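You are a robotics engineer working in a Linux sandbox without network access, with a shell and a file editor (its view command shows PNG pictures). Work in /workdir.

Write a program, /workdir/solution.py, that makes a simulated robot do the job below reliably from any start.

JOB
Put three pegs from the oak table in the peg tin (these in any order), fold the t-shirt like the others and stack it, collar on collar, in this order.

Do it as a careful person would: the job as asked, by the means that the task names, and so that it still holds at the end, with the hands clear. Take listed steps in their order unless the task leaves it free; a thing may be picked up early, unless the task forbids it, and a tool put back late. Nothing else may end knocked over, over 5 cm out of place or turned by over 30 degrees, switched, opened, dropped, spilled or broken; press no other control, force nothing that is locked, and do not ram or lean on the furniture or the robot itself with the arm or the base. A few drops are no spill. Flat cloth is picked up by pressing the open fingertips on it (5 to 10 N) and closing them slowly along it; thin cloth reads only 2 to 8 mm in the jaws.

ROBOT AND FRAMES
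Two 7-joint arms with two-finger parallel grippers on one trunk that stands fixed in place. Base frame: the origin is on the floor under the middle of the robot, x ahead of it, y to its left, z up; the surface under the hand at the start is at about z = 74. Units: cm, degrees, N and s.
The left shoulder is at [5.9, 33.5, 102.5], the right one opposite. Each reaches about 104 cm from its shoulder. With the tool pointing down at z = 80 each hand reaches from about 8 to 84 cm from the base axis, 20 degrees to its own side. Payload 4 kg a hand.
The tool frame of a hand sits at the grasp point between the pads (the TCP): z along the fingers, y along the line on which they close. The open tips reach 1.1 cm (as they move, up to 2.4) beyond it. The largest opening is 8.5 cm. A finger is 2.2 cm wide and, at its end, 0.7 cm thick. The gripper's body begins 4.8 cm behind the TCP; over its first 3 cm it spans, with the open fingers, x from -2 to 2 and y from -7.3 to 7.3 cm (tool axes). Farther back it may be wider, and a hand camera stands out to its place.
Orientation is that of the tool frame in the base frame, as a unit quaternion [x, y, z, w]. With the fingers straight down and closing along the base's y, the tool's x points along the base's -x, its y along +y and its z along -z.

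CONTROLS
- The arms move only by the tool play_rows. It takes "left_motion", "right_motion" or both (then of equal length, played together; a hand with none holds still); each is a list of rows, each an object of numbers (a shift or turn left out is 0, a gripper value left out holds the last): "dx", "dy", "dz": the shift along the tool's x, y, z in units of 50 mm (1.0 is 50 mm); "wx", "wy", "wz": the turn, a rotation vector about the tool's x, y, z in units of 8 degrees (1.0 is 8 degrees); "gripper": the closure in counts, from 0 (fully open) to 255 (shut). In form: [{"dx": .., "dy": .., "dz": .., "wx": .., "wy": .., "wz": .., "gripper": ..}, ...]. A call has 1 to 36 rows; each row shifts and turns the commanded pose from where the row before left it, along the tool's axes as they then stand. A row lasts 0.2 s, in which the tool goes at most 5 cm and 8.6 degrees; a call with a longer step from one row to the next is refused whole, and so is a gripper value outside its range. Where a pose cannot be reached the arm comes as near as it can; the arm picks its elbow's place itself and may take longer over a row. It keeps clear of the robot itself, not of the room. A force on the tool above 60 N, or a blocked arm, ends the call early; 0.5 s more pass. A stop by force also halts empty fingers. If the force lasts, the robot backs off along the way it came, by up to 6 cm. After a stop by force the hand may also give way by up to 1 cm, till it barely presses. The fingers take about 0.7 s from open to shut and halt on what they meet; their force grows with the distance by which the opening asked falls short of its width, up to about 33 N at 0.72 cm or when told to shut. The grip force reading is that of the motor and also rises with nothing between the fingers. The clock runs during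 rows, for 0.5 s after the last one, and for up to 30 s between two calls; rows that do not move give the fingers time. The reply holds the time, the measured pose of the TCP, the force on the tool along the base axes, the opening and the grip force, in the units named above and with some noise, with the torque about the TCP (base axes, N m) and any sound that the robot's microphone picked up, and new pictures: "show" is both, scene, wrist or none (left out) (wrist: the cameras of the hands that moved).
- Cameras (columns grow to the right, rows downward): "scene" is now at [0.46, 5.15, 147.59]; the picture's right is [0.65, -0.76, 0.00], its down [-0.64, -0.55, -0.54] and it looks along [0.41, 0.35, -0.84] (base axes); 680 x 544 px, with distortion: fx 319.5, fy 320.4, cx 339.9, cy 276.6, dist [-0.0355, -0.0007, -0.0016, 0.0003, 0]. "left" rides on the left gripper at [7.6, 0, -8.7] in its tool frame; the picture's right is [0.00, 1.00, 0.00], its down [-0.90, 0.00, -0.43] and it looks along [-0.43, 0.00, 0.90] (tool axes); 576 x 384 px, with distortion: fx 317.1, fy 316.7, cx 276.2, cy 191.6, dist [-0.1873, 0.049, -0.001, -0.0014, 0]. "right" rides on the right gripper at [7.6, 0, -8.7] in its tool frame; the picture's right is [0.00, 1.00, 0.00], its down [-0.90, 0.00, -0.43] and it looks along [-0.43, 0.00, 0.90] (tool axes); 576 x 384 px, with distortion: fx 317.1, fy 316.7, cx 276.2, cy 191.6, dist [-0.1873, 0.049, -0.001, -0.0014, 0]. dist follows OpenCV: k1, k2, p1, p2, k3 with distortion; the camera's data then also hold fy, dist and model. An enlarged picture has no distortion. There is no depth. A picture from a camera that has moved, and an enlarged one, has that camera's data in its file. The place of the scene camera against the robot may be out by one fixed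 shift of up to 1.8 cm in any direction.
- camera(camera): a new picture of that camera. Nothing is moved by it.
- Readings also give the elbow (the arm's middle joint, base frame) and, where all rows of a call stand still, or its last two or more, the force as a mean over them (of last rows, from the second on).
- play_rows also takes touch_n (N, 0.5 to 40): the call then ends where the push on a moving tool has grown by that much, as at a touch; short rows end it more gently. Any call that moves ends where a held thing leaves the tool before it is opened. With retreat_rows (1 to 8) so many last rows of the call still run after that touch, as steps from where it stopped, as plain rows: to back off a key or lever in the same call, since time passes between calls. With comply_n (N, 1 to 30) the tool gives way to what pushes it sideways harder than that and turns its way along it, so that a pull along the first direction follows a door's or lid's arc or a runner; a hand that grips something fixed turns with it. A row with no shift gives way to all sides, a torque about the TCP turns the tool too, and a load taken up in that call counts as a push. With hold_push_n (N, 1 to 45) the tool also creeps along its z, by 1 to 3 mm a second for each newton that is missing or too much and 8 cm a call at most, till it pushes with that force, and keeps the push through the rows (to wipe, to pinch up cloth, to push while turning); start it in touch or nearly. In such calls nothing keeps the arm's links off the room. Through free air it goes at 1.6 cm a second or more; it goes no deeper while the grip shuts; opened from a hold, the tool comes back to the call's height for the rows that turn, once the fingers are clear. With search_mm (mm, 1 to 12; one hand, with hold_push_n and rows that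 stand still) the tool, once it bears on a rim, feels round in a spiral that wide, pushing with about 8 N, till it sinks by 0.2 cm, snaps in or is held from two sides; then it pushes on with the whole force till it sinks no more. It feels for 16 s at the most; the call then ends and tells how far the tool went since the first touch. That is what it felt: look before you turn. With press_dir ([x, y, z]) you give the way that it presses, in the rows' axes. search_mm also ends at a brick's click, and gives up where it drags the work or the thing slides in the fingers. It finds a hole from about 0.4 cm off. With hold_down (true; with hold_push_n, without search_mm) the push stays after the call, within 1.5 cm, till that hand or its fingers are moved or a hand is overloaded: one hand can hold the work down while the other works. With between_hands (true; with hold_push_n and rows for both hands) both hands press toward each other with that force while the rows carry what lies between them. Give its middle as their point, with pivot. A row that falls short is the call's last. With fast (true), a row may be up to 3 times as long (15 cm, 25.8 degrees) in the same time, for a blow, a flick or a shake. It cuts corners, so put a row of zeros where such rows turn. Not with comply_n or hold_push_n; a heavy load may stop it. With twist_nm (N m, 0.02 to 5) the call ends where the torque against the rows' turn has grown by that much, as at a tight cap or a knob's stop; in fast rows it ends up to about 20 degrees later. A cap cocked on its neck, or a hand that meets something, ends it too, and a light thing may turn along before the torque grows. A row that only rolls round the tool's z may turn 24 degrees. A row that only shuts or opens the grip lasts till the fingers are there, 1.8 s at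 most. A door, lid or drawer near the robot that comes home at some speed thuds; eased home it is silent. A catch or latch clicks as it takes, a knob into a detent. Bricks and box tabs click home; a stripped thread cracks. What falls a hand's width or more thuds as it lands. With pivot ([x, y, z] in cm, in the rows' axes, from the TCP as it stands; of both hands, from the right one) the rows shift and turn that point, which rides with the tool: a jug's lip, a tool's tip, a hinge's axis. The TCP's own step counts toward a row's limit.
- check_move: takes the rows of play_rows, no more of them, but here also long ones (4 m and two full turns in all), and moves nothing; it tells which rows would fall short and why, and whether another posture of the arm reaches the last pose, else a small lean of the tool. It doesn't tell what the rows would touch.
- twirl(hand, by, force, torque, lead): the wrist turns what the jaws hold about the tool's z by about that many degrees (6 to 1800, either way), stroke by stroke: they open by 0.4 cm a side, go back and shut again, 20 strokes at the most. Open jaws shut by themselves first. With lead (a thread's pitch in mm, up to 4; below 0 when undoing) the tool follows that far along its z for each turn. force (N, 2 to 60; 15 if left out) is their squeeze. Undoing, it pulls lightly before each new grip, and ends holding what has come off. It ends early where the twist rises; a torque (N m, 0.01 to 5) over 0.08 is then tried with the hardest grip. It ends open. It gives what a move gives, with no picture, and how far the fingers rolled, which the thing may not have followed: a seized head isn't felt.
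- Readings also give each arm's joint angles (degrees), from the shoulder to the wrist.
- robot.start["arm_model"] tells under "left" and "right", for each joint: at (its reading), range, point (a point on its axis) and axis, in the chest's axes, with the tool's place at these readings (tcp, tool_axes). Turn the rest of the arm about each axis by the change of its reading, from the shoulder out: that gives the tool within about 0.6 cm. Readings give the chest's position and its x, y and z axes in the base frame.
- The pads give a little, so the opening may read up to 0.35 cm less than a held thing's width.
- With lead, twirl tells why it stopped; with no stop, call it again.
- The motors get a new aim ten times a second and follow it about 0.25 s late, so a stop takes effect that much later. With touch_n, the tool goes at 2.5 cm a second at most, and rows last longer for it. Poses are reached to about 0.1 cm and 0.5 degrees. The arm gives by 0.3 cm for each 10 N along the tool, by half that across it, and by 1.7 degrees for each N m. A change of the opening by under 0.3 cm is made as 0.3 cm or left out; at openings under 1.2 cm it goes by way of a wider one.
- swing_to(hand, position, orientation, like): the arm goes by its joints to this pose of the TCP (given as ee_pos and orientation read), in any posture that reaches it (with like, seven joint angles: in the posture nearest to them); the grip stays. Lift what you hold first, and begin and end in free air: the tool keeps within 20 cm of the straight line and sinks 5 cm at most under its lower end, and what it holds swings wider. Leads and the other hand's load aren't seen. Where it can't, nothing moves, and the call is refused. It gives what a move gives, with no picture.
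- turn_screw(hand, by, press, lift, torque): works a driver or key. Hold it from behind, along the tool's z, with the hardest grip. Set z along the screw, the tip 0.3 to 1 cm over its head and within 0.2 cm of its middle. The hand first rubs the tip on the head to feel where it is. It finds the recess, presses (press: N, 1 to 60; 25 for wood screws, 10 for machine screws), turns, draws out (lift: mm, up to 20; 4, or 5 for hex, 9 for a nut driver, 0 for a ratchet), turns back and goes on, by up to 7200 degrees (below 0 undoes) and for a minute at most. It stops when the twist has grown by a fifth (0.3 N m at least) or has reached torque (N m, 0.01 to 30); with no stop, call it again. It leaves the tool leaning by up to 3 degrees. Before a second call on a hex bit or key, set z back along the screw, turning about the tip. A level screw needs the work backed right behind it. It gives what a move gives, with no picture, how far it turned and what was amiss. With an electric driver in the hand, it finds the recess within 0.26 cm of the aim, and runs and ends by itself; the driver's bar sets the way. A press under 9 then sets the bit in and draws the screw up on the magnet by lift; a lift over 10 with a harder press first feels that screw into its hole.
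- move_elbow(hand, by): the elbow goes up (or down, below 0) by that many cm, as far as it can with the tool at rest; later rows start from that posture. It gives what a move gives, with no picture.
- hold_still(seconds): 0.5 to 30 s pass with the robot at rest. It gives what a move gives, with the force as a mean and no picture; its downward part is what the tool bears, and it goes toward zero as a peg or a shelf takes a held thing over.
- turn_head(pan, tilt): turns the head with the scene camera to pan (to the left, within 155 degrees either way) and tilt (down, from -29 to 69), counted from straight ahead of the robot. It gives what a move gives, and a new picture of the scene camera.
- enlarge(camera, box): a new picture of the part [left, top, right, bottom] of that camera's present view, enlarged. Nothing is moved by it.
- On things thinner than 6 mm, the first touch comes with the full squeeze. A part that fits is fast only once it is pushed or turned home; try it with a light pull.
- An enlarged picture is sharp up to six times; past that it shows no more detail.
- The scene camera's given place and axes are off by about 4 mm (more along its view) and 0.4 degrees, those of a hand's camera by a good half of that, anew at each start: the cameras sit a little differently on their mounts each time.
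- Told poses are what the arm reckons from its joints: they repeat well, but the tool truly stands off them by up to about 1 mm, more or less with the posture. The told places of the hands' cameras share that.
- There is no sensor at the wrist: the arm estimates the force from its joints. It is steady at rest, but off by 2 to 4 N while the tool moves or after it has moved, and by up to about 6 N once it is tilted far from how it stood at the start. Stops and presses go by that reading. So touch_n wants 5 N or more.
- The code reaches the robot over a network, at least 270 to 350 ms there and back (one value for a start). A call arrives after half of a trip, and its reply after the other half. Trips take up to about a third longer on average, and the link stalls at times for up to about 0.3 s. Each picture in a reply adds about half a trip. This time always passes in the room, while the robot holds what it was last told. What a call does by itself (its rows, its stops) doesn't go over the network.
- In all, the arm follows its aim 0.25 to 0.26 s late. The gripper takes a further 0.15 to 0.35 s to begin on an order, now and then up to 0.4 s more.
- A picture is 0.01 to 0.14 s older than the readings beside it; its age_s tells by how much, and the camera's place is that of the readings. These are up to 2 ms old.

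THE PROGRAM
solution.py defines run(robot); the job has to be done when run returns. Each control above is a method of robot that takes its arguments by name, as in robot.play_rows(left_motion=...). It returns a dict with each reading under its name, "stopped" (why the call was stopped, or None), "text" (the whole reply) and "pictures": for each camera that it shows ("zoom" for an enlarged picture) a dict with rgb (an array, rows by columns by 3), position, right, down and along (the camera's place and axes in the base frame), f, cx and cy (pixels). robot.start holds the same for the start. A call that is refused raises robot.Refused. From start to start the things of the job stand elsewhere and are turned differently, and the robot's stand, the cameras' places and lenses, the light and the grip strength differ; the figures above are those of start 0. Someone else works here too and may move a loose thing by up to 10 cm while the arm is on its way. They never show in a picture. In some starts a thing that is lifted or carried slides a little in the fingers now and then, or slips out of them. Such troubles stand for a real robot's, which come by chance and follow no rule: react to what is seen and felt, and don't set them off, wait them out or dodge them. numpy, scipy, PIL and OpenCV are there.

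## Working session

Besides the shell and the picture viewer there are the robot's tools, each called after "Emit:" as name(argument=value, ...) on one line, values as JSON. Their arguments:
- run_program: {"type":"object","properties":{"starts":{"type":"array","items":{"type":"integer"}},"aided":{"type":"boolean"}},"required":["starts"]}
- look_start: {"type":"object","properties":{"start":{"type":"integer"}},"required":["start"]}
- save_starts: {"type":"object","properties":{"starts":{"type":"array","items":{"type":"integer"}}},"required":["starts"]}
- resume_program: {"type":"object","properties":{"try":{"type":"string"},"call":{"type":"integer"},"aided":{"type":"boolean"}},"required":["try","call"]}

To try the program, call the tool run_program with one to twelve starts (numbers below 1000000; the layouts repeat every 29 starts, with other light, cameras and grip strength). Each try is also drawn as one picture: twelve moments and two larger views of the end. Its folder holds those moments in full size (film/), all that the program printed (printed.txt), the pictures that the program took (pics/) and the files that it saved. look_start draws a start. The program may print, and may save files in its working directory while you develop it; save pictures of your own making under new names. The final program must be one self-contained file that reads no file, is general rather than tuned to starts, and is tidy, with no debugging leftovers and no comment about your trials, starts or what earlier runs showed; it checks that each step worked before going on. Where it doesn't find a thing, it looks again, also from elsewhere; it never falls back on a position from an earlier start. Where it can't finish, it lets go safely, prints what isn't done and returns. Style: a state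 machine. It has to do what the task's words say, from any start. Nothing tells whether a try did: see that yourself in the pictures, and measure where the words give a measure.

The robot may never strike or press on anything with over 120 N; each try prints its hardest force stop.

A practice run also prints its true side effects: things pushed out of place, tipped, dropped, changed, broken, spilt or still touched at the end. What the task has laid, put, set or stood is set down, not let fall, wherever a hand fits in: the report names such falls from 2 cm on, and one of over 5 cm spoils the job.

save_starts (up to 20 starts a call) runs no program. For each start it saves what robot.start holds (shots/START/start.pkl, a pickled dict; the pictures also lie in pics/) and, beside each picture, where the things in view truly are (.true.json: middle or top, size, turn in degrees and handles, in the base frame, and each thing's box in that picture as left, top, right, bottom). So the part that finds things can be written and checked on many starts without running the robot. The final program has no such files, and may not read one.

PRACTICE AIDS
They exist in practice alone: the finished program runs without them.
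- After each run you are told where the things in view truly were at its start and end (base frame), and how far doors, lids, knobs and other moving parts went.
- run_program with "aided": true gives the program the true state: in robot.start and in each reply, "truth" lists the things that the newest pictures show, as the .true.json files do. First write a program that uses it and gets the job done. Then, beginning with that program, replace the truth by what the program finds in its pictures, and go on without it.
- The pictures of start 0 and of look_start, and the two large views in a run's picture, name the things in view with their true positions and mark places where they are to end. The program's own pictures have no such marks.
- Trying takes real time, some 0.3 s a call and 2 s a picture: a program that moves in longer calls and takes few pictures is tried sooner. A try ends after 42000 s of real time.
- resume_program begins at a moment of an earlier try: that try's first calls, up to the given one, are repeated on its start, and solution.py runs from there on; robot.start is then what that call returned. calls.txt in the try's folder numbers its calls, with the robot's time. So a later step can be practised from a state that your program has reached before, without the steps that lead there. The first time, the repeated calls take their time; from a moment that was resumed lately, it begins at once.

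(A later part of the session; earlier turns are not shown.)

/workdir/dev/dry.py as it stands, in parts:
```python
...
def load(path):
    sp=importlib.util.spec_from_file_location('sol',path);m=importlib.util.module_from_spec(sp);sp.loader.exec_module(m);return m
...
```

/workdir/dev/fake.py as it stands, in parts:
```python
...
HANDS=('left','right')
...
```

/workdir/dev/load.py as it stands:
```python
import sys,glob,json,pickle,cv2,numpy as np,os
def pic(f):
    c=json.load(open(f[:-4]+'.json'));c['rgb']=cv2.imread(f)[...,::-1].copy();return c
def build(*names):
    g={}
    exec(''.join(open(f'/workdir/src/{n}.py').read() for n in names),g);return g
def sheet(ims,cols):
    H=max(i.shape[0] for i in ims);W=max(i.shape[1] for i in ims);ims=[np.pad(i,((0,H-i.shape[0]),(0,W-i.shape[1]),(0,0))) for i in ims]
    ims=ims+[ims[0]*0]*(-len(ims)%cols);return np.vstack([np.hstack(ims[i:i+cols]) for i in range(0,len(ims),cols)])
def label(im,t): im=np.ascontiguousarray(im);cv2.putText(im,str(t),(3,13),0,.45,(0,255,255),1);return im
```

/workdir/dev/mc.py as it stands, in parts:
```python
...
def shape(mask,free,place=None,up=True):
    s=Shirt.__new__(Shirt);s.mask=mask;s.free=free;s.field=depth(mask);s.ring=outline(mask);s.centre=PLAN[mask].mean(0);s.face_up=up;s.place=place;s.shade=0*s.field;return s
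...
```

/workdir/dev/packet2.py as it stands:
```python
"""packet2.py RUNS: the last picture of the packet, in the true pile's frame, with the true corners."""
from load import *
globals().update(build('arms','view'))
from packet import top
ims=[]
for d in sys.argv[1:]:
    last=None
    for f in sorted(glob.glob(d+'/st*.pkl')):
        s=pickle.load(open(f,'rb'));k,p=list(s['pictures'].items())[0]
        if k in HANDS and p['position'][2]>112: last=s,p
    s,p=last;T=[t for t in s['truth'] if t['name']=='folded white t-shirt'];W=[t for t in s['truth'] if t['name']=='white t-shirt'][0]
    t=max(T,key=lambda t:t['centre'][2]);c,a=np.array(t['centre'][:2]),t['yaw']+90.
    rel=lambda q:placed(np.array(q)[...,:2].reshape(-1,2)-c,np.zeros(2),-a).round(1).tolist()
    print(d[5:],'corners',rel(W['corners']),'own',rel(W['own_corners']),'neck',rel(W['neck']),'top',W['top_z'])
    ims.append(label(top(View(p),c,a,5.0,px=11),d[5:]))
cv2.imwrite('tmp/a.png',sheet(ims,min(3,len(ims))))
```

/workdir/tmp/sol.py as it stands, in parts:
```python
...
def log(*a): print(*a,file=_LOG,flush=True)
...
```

View /workdir/tmp/a.png

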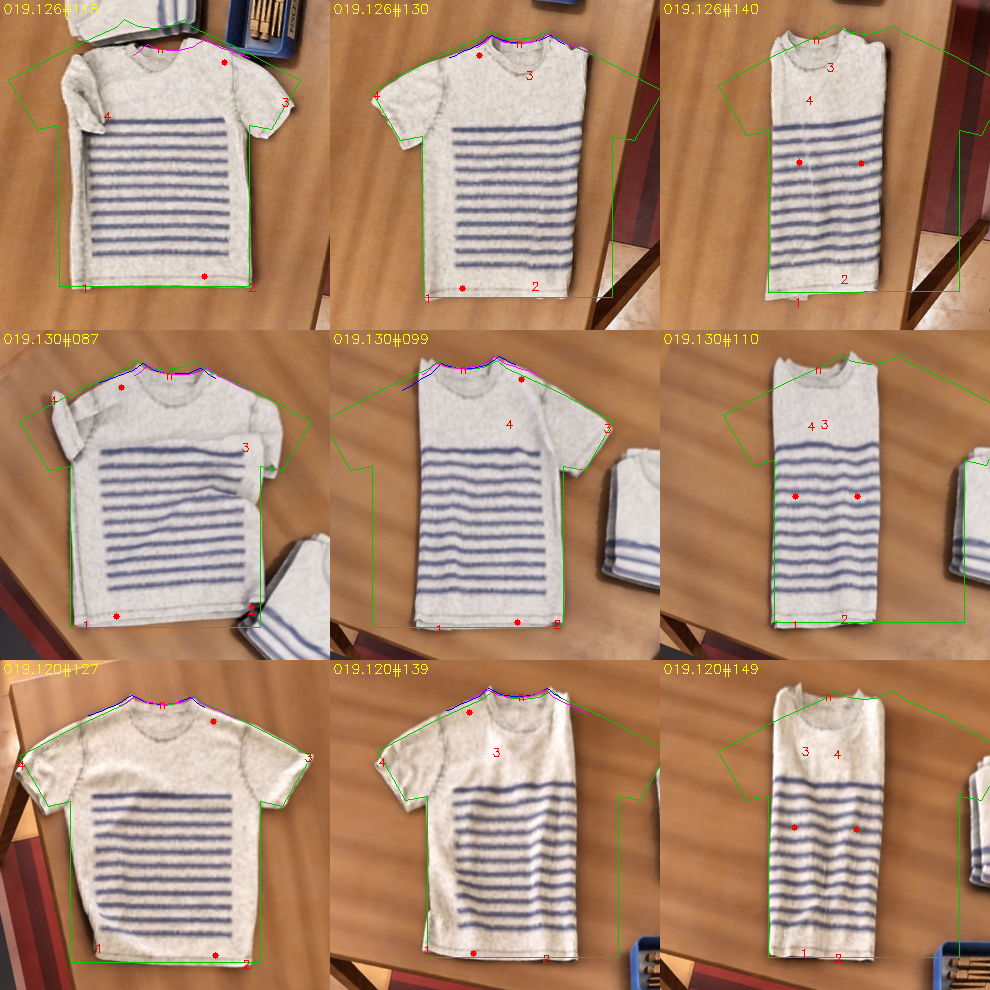

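```bash
cd /workdir; export OMP_NUM_THREADS=1 OPENBLAS_NUM_THREADS=1; cat > tmp/j.py <<'E'
import sys;sys.path.insert(0,'/workdir/dev')
from replay import *
s=pickle.load(open('runs/019_start117/st219.pkl','rb'))
for h in HANDS: print(h,s[h+'_joint angles'],s[h+'_elbow'],Rotation.from_quat(s[h+'_orientation']).as_matrix().T.round(2).tolist())
print([j['range'] for j in s['arm_model']['left']['joints']] if 'joints' in s['arm_model']['left'] else s['arm_model']['left'])
E
python tmp/j.py; grep -A8 "== pinch ('l/r', \[56.5, 3.7\]" runs/019_start117/log.txt | cut -c1-200; cat dev/kin.py; sed -n 40,140p dev/fake.py | cut -c1-260
```

```text
left [42.4, 84.2, -45.8, 22.7, 173.1, 12.1, -40.7] [37.41, 5.41, 107.2] [[-0.75, -0.66, 0.05], [-0.07, 0.0, -1.0], [0.65, -0.75, -0.05]]
right [-46.1, 39.6, -25.2, 74.4, -22.7, 34.9, -37.9] [24.02, -52.61, 135.1] [[0.12, -0.99, -0.06], [-0.7, -0.05, -0.71], [0.7, 0.13, -0.7]]
{'at': [22.52, 22.55, -16.78, 66.99, 6.28, 91.22, 141.99], 'range': [[-175.0, 175.0], [-126.0, 126.0], [-175.0, 175.0], [2.0, 145.0], [-175.0, 175.0], [-117.0, 117.0], [-175.0, 175.0]], 'point': [[6.0, 33.0, -12.84], [6.21, 33.5, 0.0], [13.9, 31.0, 19.43], [20.96, 27.41, 38.93], [37.01, 14.1, 39.48], [45.35, 7.57, 39.73], [45.35, 7.52, 22.98]], 'axis': [[0.0, 0.0, -1.0], [0.383, 0.9237, 0.0], [0.3542, -0.1469, 0.9236], [0.6131, 0.7822, -0.1107], [0.7884, -0.6147, 0.0231], [0.6149, 0.7886, -0.0014], [0.0006, -0.0022, -1.0]], 'slides': [False, False, False, False, False, False, False], 'tcp': [45.35, 7.49, 8.78], 'tool_axes': [[-1.0, -0.0012, -0.0006], [-0.0012, 1.0, -0.0022], [0.0006, -0.0022, -1.0]]}
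== pinch ('l/r', [56.5, 3.7], 119.7, 11.3, 2.5)
#214 play_rows16 ['fast'] t=607.6 real=2391 l:[53.7, 8.7, 88.9] ln32 j3=-58 F[-1.9, -0.3, -1.0] o7.05 r:[59.0, -1.3, 88.7] ln24 j3=-23 F[0.0, 1.9, -0.1] o7.05 
#215 play_rows4 [] t=610.0 real=2392 l:[52.8, 10.1, 76.7] ln30 j3=-37 F[-1.6, 0.2, -1.1] o7.05 r:[59.5, -1.2, 76.3] ln7 j3=-13 F[0.3, 0.0, 0.4] o7.05 
#216 play_rows5 [] t=611.8 real=2402 l:[53.8, 8.6, 74.2] ln30 j3=-31 F[-2.8, 1.4, 4.8] o7.08 r:[59.3, -1.1, 73.8] ln7 j3=-14 F[0.6, -0.1, 4.9] o7.08 
#217 play_rows14 [] t=615.4 real=2441 l:[53.7, 8.7, 74.9] ln31 j3=-32 F[-3.8, -0.2, 6.0] o0.75 r:[59.4, -1.2, 74.6] ln7 j3=-14 F[-1.1, -0.8, 7.7] o0.69 
== lay ('cost', 11.0, 'end', [[55.7, -53.5], 93.9, 5.5], 'back', 3.9)
#218 play_rows22 [] t=621.6 real=2512 l:[75.0, -46.6, 100.5] ln87 j3=-46 F[-1.4, -1.5, -3.3] o0.69 r:[75.4, -57.9, 100.9] ln46 j3=-25 F[-0.6, -0.1, -1.0] o0.63 
#219 enlarge
   TRUE [[76.7, -48.1, 80.9], [74.2, -60.3, 80.2], [75.6, -54.3, 85.9], [76.6, -54.0, 85.9]] [79.1, -51.3, 80.9] 0.11 103.0
"""Cloth with free-floating pinches, for trying recipes."""
import sys;sys.path.insert(0,'/workdir/dev')
import cloth as CL,numpy as np,cv2
V=lambda *a:np.array(a,float)
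class Rig:
    def __init__(s,**par):
        s.c=CL.Cloth(**par);s.H=[];s.ims=[];s.wait(.3)
    def wait(s,T):
        for i in range(int(T/.05+.5)): s.go()
    def go(s):
        if s.H: s.c.step(.05,np.concatenate([h['i'] for h in s.H]),np.vstack([h['p']+(h['l0']+(h['l1']-h['l0'])*h['f'])@h['R'].T for h in s.H]))
        else: s.c.step(.05)
    @staticmethod
    def R(a): a=np.radians(a);return np.array([[np.sin(a),np.cos(a),0],[-np.cos(a),np.sin(a),0],[0,0,1]])
    def pinch(s,P,closing,w=4,z=0):
        for p,a in zip(P,closing):
            p=V(*p,z+.3);R=s.R(a);l=(s.c.X[:,:3]-p)@R;i=np.where((abs(l[:,1])<w/2+.1)&(abs(l[:,0])<1.2)&(l[:,2]<4)&(l[:,2]>-1))[0];l0=l[i];l1=l0.copy();l1[:,1]*=.14
            z0=np.minimum(l0[:,2],1.2)*.5
            l1[:,2]=z0+.1+np.maximum(w/2-abs(l0[:,1])-.3,0)*.9;l1[:,1]+=np.clip(l0[:,1],-.6,.6)*z0*.5
            s.H.append(dict(i=i,l0=l0,l1=l1,p=p,R=R,a=a,f=0))
        for f in np.linspace(0,1,14):
            for h in s.H: h['f']=f
            s.go()
    def move(s,P,v=23,turn=0):
        P=[V(*p) for p in P];p0=[h['p'] for h in s.H];a0=[h['a'] for h in s.H];n=max(3,int(max(np.linalg.norm(a-b) for a,b in zip(P,p0))/v/.05))
        for k in range(1,n+1):
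            for h,a,b,t in zip(s.H,p0,P,a0): h['p']=a+(b-a)*k/n;h['a']=t+turn*k/n;h['R']=s.R(h['a'])
            s.go()
    def release(s): s.wait(.3);s.H=[];s.wait(1.2)
    def snap(s,under=False,side=None,org=(0,-25,0)):
        c=s.c;X=c.X.copy()
        if side=='x': c.X[:,0],c.X[:,1]=X[:,1]-org[1],-X[:,0]+org[0];im=CL.view(c,'side',4,260,260)
        elif side: im=CL.view(c,'side',4,260,260,org)
        else:
            if under: c.X[:,2]*=-1
            im=CL.view(c,'top',4,260,260,org)
        c.X[:]=X;s.ims.append(im)
def sheet(rows):
    n=max(map(len,rows));return np.vstack([np.hstack(r+[r[0]*0]*(n-len(r))) for r in rows])
def ext(w): return np.interp(w,[0,4.5,6.5,8.5],[2.4,2.2,1.8,1.1])
def make_ball(c,rs):
    idx=np.where(np.linalg.norm(c.uv-[rs.uniform(-10,10),rs.uniform(-38,-22)],axis=1)<1.6)[0];c.X[:,2]=.1+c.par['th']*(1-c.side)/2;c.X[:,0]*=-1
    for d,T in(((0,0,46),1.6),((0,0,0),.8),((rs.randn(),rs.randn(),-34),1.6)):
        for i in range(int(T/.05)): c.step(.05,idx,c.X[idx,:3]+np.array(d)/int(T/.05))
    for i in range(24): c.step(.05)
class Fake:
    class Refused(Exception): pass
    def __init__(s,start,seed=0,state=None,**par):
        s.rs=rs=np.random.RandomState(start*1000+seed);L=start%29;s.base=pickle.load(open(f'/workdir/shots/{L}/start.pkl','rb'))
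        cwd=os.getcwd();os.chdir('/workdir');T=things(L);os.chdir(cwd);g=lambda n:[t for t in T if t['name']==n];hid=HIDDEN.get(L,{})
        s.arm={h:Kin(s.base['arm_model'][h]) for h in HANDS};s.w={h:8.5 for h in HANDS};s.aim=dict(s.w);s.held={h:None for h in HANDS};s.peg={h:None for h in HANDS};s.F={h:np.zeros(3) for h in HANDS}
        s.pile=hid.get('pile') or (g('folded white t-shirt')[0]['centre'][:2],g('folded white t-shirt')[0]['yaw'])
        s.tin=hid.get('tin') or (g('peg tin')[0]['centre'][:2],g('peg tin')[0]['yaw'])
        s.pegs=[dict(p=np.array(t['centre'],float),R=rotv([0,0,np.radians(t['yaw'])])) for t in g('peg')]
        x,y=TABLES[L];s.table=(x,x+72,y-100,y);s.head=list(s.base['head pan, tilt'])
        s.c=c=CL.Cloth(**par);sh=g('white t-shirt')[0]
        if state is None:
            B=np.load('/workdir/dev/balls.npy');c.X[:]=B[(start+seed*7)%len(B)];m=c.X[:,:2].mean(0);d=c.X[c.keys[3],:2]-m;e=np.array(sh['own_corners'][3][:2])-sh['centre'][:2];a=np.arctan2(e[1],e[0])-np.arctan2(d[1],d[0])
            c.X[:,:2]=(c.X[:,:2]-m)@rotv([0,0,a])[:2,:2].T+sh['centre'][:2]
        else: state(s)
        c.V[:]=0;c.O[:]=c.X;s.setboxes();s.t=0;s.active=0;s.awake=0;s.notes=[];s.film=[];s.sm={h:(s.arm[h].p.copy(),s.arm[h].R.copy()) for h in HANDS};s.lastfilm=-9;s.cam=None;s.calls=0
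        s.start=dict(s.base);s.start.update(s.reply())
    def setboxes(s):
        t=s.table;s.boxes=[(((t[0]+t[1])/2,(t[2]+t[3])/2,-1.5),(36,50,1.5),0),((*s.pile[0],2.05),(10.75,12.2,2.05),np.radians(s.pile[1])),((*s.tin[0],2.25),(7.5,5,2.25),np.radians(s.tin[1])),((-10,0,-1.5),(22,50,1.5),0)]
        s.c.boxes(s.boxes)
    def note(s,x):
        if not s.notes or s.notes[-1][1][:14]!=x[:14]: s.notes.append((round(s.t,1),x))
    def X(s): return s.c.X[:,:3]+[0,0,74]
    def truth(s):
        X=s.X();r=lambda a:np.round(a,1).astype(float).round(1).tolist()
        return [dict(name='white t-shirt',centre=r(X.mean(0)),own_corners=r(X[s.c.keys[:4]]),neck=r(X[s.c.keys[4]]),lies_open=0,top_z=r(X[:,2].max())),dict(name='dolly tin',top=[*s.tin[0],74.4],yaw=s.tin[1]),dict(name='peg tin',centre=[*s.tin[0],76.2],yaw=s.ti
          dict(name='folded white t-shirt',centre=[*s.pile[0],77.1],yaw=s.pile[1])]+[dict(name='peg',centre=r(p['p']),yaw=float(np.degrees(np.arctan2(p['R'][1,0],p['R'][0,0])))) for p in s.pegs]
    def reply(s,stopped=None,text='',cams=()):
        r=dict(stopped=stopped,text=text,t=round(s.t,1),truth=s.truth(),pictures={k:s.picture(k) for k in cams});r['head pan, tilt']=list(s.head);s.calls+=1
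        for h,a in s.arm.items():
            o=s.w[h]
            r.update({h+'_ee_pos':a.p.round(2).tolist(),h+'_orientation':Rot.from_matrix(a.R).as_quat().round(3).tolist(),h+'_contact_force':(s.F[h]+s.rs.randn(3)*.7).round(1).tolist(),h+'_opening':round(o,2),h+'_joint angles':a.q.round(1).tolist(),h+'_elbow':
        return r
    def picture(s,k,box=None): return s.cam.shoot(s,k,box) if s.cam else {}
    def floor(s,p):
        z=-1e3
        for j,(c,sz,a) in enumerate(s.boxes[:3]):
            l=(p[:2]-c[:2])@rotv([0,0,a])[:2,:2]
            if (np.abs(l)<sz[:2]).all(): z=max(z,74.4 if j==2 and (np.abs(l)<np.array(sz[:2])-.3).all() else 74+c[2]+sz[2])
        return z
    def contact(s,h):
        """Depth of the deepest fingertip corner under what bears it."""
        a=s.arm[h];w=s.w[h];pen=-9
        if a.p[2]>84: return pen
        for y in(-1,1):
            for x in(-.8,.8):
                for o in(0.,.7):
                    p=a.p+a.R@[x,y*(w/2+o),ext(w)];z=s.floor(p)
                    if s.held[h] is None and x>0 and o==0: lay=min(.9,.06*(np.linalg.norm(s.c.X[:,:2]-p[:2],axis=1)<1.4).sum())
                    elif s.held[h] is not None: lay=.1
                    elif x<0 and o==0: lay=0
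                    pen=max(pen,z+lay-p[2])
        if s.peg[h] is not None:
            q=s.peg[h][0]
            for e in(-4.8,4.8): p=q['p']+q['R'][:,0]*e;pen=max(pen,s.floor(p)+.8-p[2])
        return pen
    def fingers(s,h,dt):
        a=s.arm[h];c=s.c;w0=s.w[h];aim=s.aim[h];tip=a.p+a.R[:,2]*ext(w0)
        if aim<w0-.01:
            if s.peg[h] is None and s.held[h] is None and aim<1.5:
                for q in s.pegs:
                    l=(q['p']-a.p)@a.R
                    if abs(l[0])<4.5 and abs(l[1])<w0/2 and -1<l[2]<2.4 and abs(q['R'][:,0]@a.R[:,1])<.5:
                        l[1]=0;x=a.R.T@q['R'][:,0];x[1]=0;x/=np.linalg.norm(x);s.peg[h]=(q,l,np.column_stack([x,[0,1,0],np.cross(x,[0,1,0])]))
            if s.held[h] is None and s.peg[h] is None and w0>2:
                l=(s.X()-tip)@a.R;near=(np.abs(l[:,1])<w0/2+.1)&(np.abs(l[:,0])<1.3)&(l[:,2]>-3.5)&(l[:,2]<(1.6 if s.contact(h)>-.3 else .2))
                if near.sum()>=1 and (np.abs(l[near,1]).max()>w0/2-1.6):
                    i=np.where(near)[0];l0=l[i];l1=l0.copy();l1[:,1]*=.12;l1[:,2]=np.minimum(l0[:,2],0)*.5-.25-np.maximum(w0/2-np.abs(l0[:,1])-.3,0)*.9
                    s.held[h]=dict(i=i,l0=l0,l1=l1,w0=w0,min=min(.9,.15+.03*len(i)));s.awake=1.2
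            lo=1.6 if s.peg[h] is not None else s.held[h]['min'] if s.held[h] else 0
            s.w[h]=max(aim,lo,w0-12*dt)
        elif aim>w0+.01:
            s.w[h]=min(aim,w0+12*dt)
            if s.held[h] and s.w[h]>1.3: s.held[h]=None
            if s.peg[h] is not None and s.w[h]>1.8:
                q=s.peg[h][0];z=s.floor(q['p'])+.8
                if q['p'][2]-z>1.5: s.note(f'peg fell {q["p"][2]-z:.1f}')
                q['p'][2]=z;q['R']=rotv([0,0,np.arctan2(q['R'][1,0],q['R'][0,0])]);s.peg[h]=None
        if s.peg[h] is not None: q,l,R=s.peg[h];q['p']=a.p+a.R@l;q['R']=a.R@R
    def tick(s,dt):
        for _ in range(max(1,round(dt/.05))):
            s.t+=.05;idx=[];to=[]
            for h,a in s.arm.items():
                s.fingers(h,.05);p,R=s.sm[h];p=p+(a.p-p)*.33;R=R@rotv(logm(R.T@a.R)*.33);s.sm[h]=(p,R);H=s.held[h]
                if H:
                    f=np.clip((H['w0']-s.w[h])/(H['w0']-H['min']),0,1);idx.append(H['i']);to.append(p+(H['l0']+(H['l1']-H['l0'])*f+[0,0,ext(s.w[h])])@R.T-[0,0,74]);s.awake=1.2
            if s.awake>0:
                s.awake-=.05;s.active+=.05
                s.c.step(.05,*((np.concatenate(idx),np.vstack(to)) if idx else ()))
                if s.awake<=0: s.c.V[:]=0
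                if s.c.hit[2]>200: s.note('cloth on tin')
                s.c.hit[:]=0
                if s.active-s.lastfilm>=s.filmdt or s.awake<=0: s.lastfilm=s.active;s.snap()
    filmdt=1e9
    def snap(s):
```

```bash
cd /workdir; export OMP_NUM_THREADS=1 OPENBLAS_NUM_THREADS=1; for d in runs/013_start36 runs/016_start30 runs/017_start36 runs/018_start36 runs/019_start120; do grep -h "sides = \|end, short\|  ends = shirt" $d/solution.py | cut -c1-190; echo; done; python dev/packet2.py runs/016_start{30,35,39,51,70} runs/019_start120 | cut -d' ' -f1,11-
```

```text
    end, short = pile.centre - (SHIRT_LENGTH / 4 - WIDE_OPENING / 2) * back, np.arange(0.0, 6)
        ends = shirt.crossing((hem + shoulder) / 2, along)[0], shirt.extreme(along)
        sides = shirt.crossing(hem + (dot(np.mean(ends, axis=0) - hem, along) - 0.6) * along, across(along))

    end, short = pile.centre - (SHIRT_LENGTH / 4 - WIDE_OPENING / 2 + 0.3) * back, np.arange(0.0, 6)
        ends = shirt.crossing((hem + shoulder) / 2, along)[0], shirt.extreme(along)
        sides = shirt.crossing(hem + (dot(np.mean(ends, axis=0) - hem, along) - 0.2) * along, across(along))

    end, short = pile.centre - (SHIRT_LENGTH / 4 - WIDE_OPENING / 2 + 0.3) * back, np.arange(0.0, 6)
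        ends = shirt.crossing((hem + shoulder) / 2, along)[0], shirt.extreme(along)
        sides = shirt.crossing(hem + (dot(np.mean(ends, axis=0) - hem, along) - 0.2) * along, across(along))

    end, short = pile.centre - (SHIRT_LENGTH / 4 - WIDE_OPENING / 2 + 0.3) * back, np.arange(0.0, 6)
        ends = shirt.crossing((hem + shoulder) / 2, along)[0], shirt.extreme(along)
        sides = shirt.crossing(hem + (dot(np.mean(ends, axis=0) - hem, along) - 0.4) * along, across(along))

    end, short = pile.centre - (SHIRT_LENGTH / 4 - WIDE_OPENING / 2 + 0.3) * back, np.arange(0.0, 6)
        ends = shirt.crossing((hem + shoulder) / 2, along)[0], shirt.extreme(along)
        sides = shirt.crossing(hem + (dot(np.mean(ends, axis=0) - hem, along) - 0.4) * along, across(along))

016_start30 own [[12.1, 4.6], [8.2, -5.6], [7.1, -3.1], [3.7, -0.6]] neck [[12.3, -0.8]] top 82.6
016_start35 own [[10.4, 5.2], [12.5, -6.7], [5.9, -0.9], [5.0, -1.5]] neck [[11.7, 0.3]] top 81.9
016_start39 own [[10.5, 2.3], [10.2, -1.3], [5.2, 0.2], [2.3, 6.0]] neck [[13.0, -1.0]] top 82.8
016_start51 own [[10.0, 3.4], [10.1, -7.4], [5.5, -0.1], [4.3, 1.3]] neck [[11.9, -1.5]] top 81.7
016_start70 own [[10.9, 5.6], [11.2, -6.2], [9.2, -0.9], [6.7, -0.5]] neck [[12.3, -2.9]] top 81.4
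019_start120 own [[11.2, 4.4], [11.7, -6.1], [4.4, 1.1], [6.1, -0.9]] neck [[12.5, -0.1]] top 81.7
```

View /workdir/tmp/a.png

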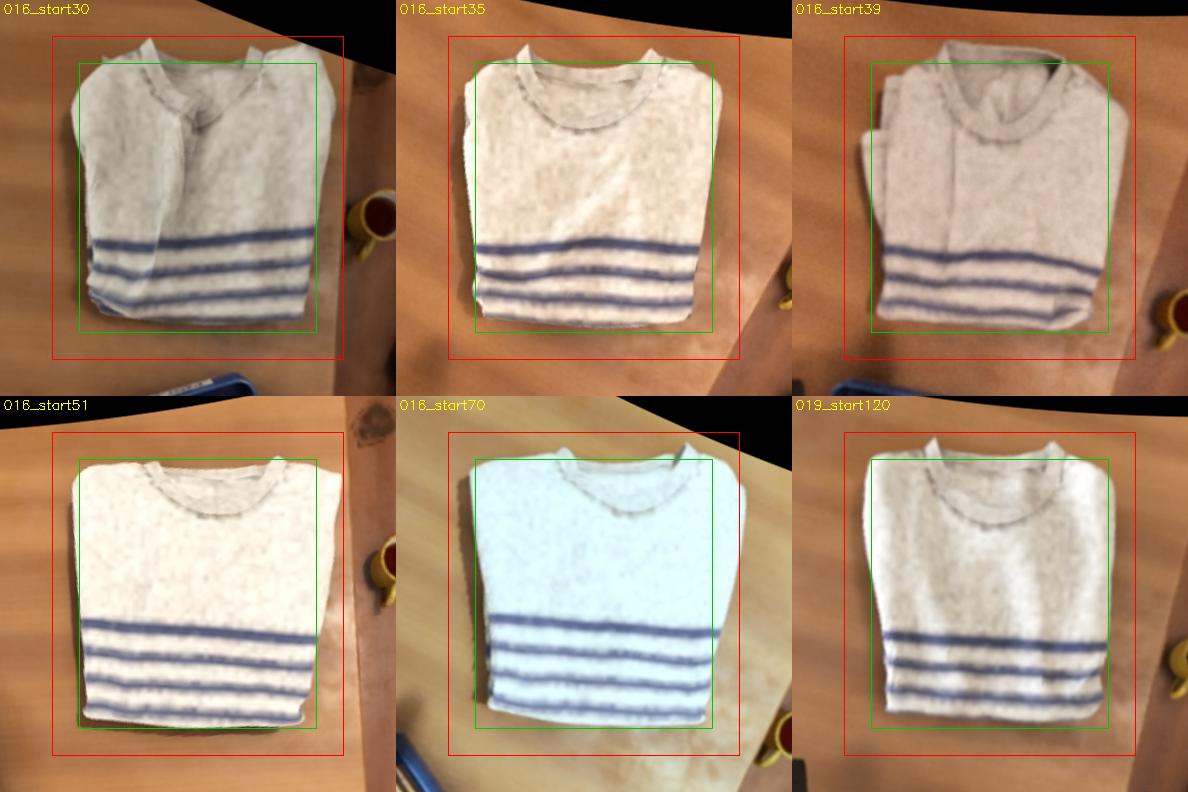

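```bash
cd /workdir; export OMP_NUM_THREADS=1 OPENBLAS_NUM_THREADS=1; for r in 126 120 130; do grep -A11 "== pinch (.*11.3," runs/019_start$r/log.txt | cut -c1-200 | grep -v "^   "; done; cat > tmp/k.py <<'E'
import sys;sys.path.insert(0,'/workdir/dev')
from load import *
ims=[]
for d in ('019_start126','019_start120','019_start130','019_start117'):
    L=open(f'runs/{d}/log.txt').read().split('\n');i=max(k for k,l in enumerate(L) if l.startswith("== lay (") and '5.5]' in l)
    n=int([l for l in L[i:] if 'enlarge' in l][0].split()[0][1:]);s=pickle.load(open(f'runs/{d}/st{n:03d}.pkl','rb'));im=s['pictures']['zoom']['rgb'][...,::-1]
    ims.append(label(cv2.resize(im,None,fx=420/im.shape[0],fy=420/im.shape[0]),d))
cv2.imwrite('tmp/a.png',sheet(ims,2))
E
python tmp/k.py
```

```text
== pinch ('l/r', [49.1, 23.6], 7.6, 11.3, 2.4)
#145 play_rows20 ['fast'] t=411.9 real=1451 l:[54.8, 24.4, 89.0] ln16 j3=-33 F[-0.3, 2.0, 1.0] o6.99 r:[43.4, 23.0, 89.3] ln39 j3=14 F[-0.2, -1.3, 0.6] o7.05 
#146 play_rows4 [] t=413.6 real=1452 l:[55.0, 24.4, 76.3] ln7 j3=-25 F[0.6, 0.3, -0.2] o6.99 r:[41.9, 22.6, 76.6] ln30 j3=7 F[-1.4, -0.8, 0.8] o7.05 
#147 play_rows5 [] t=415.5 real=1461 l:[54.7, 24.3, 73.7] ln7 j3=-24 F[2.3, 0.1, 5.1] o6.99 r:[43.5, 23.0, 74.3] ln30 j3=7 F[-1.4, -1.9, 6.6] o7.08 
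#148 play_rows14 [] t=419.1 real=1509 l:[54.9, 24.3, 74.5] ln7 j3=-24 F[1.3, 0.5, 7.8] o0.69 r:[43.4, 23.1, 75.0] ln30 j3=8 F[-1.7, -0.7, 6.5] o0.72 
== lay ('cost', 11.1, 'end', [[66.6, -18.3], 108.0, 5.5], 'back', 18.0)
#149 play_rows26 [] t=426.4 real=1610 l:[83.3, -6.9, 100.9] ln59 j3=44 F[3.1, 5.3, -0.4] o0.63 r:[87.0, -17.9, 101.0] ln88 j3=-28 F[-1.3, 0.8, 2.8] o0.63 
#150 enlarge
#151 play_rows18 [] t=432.2 real=1675 l:[63.4, -12.8, 88.0] ln24 j3=22 F[0.8, 2.0, 0.6] o3.03 r:[67.4, -26.3, 87.7] ln46 j3=-9 F[-1.1, -1.1, 1.6] o3.0 
== check_stack
#152 play_rows3 ['fast'] t=434.4 real=1676 l:[63.3, -12.8, 89.0] ln39 j3=-14 F[2.2, 4.1, 1.7] o3.03 r:[67.4, -26.4, 89.1] ln39 j3=-4 F[-0.2, -1.1, 1.2] o3.0 
== pinch ('l/r', [55.7, 11.3], 102.8, 11.3, 2.4)
#154 play_rows17 ['fast'] t=453.1 real=1504 l:[54.5, 16.9, 88.9] ln39 j3=-67 F[1.1, 0.4, -0.3] o6.99 r:[57.2, 5.6, 89.2] ln16 j3=3 F[-0.8, -0.1, -0.2] o7.03 
#155 play_rows3 [] t=455.3 real=1505 l:[54.0, 18.4, 76.7] ln30 j3=-51 F[0.9, 0.6, -0.3] o6.99 r:[57.0, 5.6, 76.2] ln7 j3=4 F[0.7, -2.0, -0.3] o7.03 
#156 play_rows5 [] t=457.1 real=1515 l:[54.6, 16.8, 74.2] ln30 j3=-48 F[0.2, 2.3, 7.1] o7.08 r:[56.9, 5.8, 73.8] ln7 j3=3 F[-1.8, -1.1, 3.4] o7.08 
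#157 play_rows14 [] t=460.9 real=1560 l:[54.5, 16.9, 74.9] ln30 j3=-49 F[0.0, 0.5, 8.8] o0.71 r:[56.9, 5.8, 74.6] ln7 j3=3 F[-0.7, 0.3, 4.5] o0.71 
== lay ('cost', 3.7, 'end', [[56.0, -26.5], 103.1, 5.5], 'back', 13.1)
#158 play_rows17 [] t=465.2 real=1618 l:[78.6, -15.5, 100.8] ln51 j3=-28 F[-0.3, 0.8, 0.6] o0.63 r:[81.1, -26.4, 101.1] ln38 j3=-4 F[-0.8, -0.9, -0.8] o0.71 
#159 enlarge
#160 play_rows14 [] t=470.1 real=1671 l:[53.1, -19.1, 87.7] ln39 j3=-10 F[0.8, 1.6, 0.3] o2.96 r:[56.0, -32.8, 87.9] ln24 j3=-7 F[-0.7, 0.0, -0.8] o3.0 
== check_stack
#161 play_rows2 ['fast'] t=471.8 real=1672 l:[53.1, -19.1, 89.0] ln32 j3=-42 F[1.3, 0.7, -0.1] o2.96 r:[56.0, -32.9, 89.0] ln24 j3=-5 F[-0.3, -0.9, -0.5] o3.0 
== pinch ('l/r', [52.2, 10.3], 110.4, 11.3, 2.4)
#115 play_rows17 ['fast'] t=339.9 real=1116 l:[50.0, 15.5, 89.1] ln39 j3=-73 F[-0.6, 3.6, 0.2] o6.95 r:[54.0, 5.0, 89.3] ln16 j3=-34 F[-0.1, 3.4, -1.8] o7.06 
#116 play_rows4 [] t=342.3 real=1118 l:[49.6, 17.1, 76.7] ln30 j3=-49 F[-1.1, 0.1, 1.1] o6.95 r:[54.3, 5.1, 76.4] ln7 j3=-29 F[0.3, 1.1, -1.1] o7.06 
#117 play_rows5 [] t=344.3 real=1128 l:[50.3, 15.6, 74.2] ln30 j3=-43 F[-3.1, 1.6, 9.3] o7.13 r:[54.2, 5.0, 73.7] ln7 j3=-28 F[0.5, 1.7, 3.2] o7.09 
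#118 play_rows14 [] t=348.1 real=1171 l:[50.4, 15.8, 75.0] ln31 j3=-44 F[-1.9, -1.4, 11.1] o0.83 r:[54.4, 5.0, 74.5] ln7 j3=-28 F[0.4, 2.2, 4.8] o0.83 
== lay ('cost', 3.7, 'end', [[50.5, -25.3], 103.5, 5.5], 'back', 13.5)
#119 play_rows16 [] t=352.3 real=1221 l:[73.0, -14.2, 100.7] ln45 j3=-40 F[-2.9, 1.5, 0.6] o0.76 r:[75.5, -25.2, 100.8] ln32 j3=-38 F[-0.5, 3.1, -0.8] o0.72 
#120 enlarge
#121 play_rows16 [] t=357.7 real=1290 l:[48.8, -17.8, 87.2] ln32 j3=-51 F[-0.6, -0.6, -0.5] o2.95 r:[51.3, -31.7, 87.7] ln16 j3=-40 F[1.0, 1.9, -1.1] o2.99 
== check_stack
#122 play_rows2 ['fast'] t=359.0 real=1291 l:[48.8, -17.8, 89.0] ln32 j3=-52 F[-2.9, 1.1, -1.5] o2.95 r:[51.3, -31.8, 89.0] ln24 j3=-44 F[0.0, 3.3, -1.7] o2.99 
```

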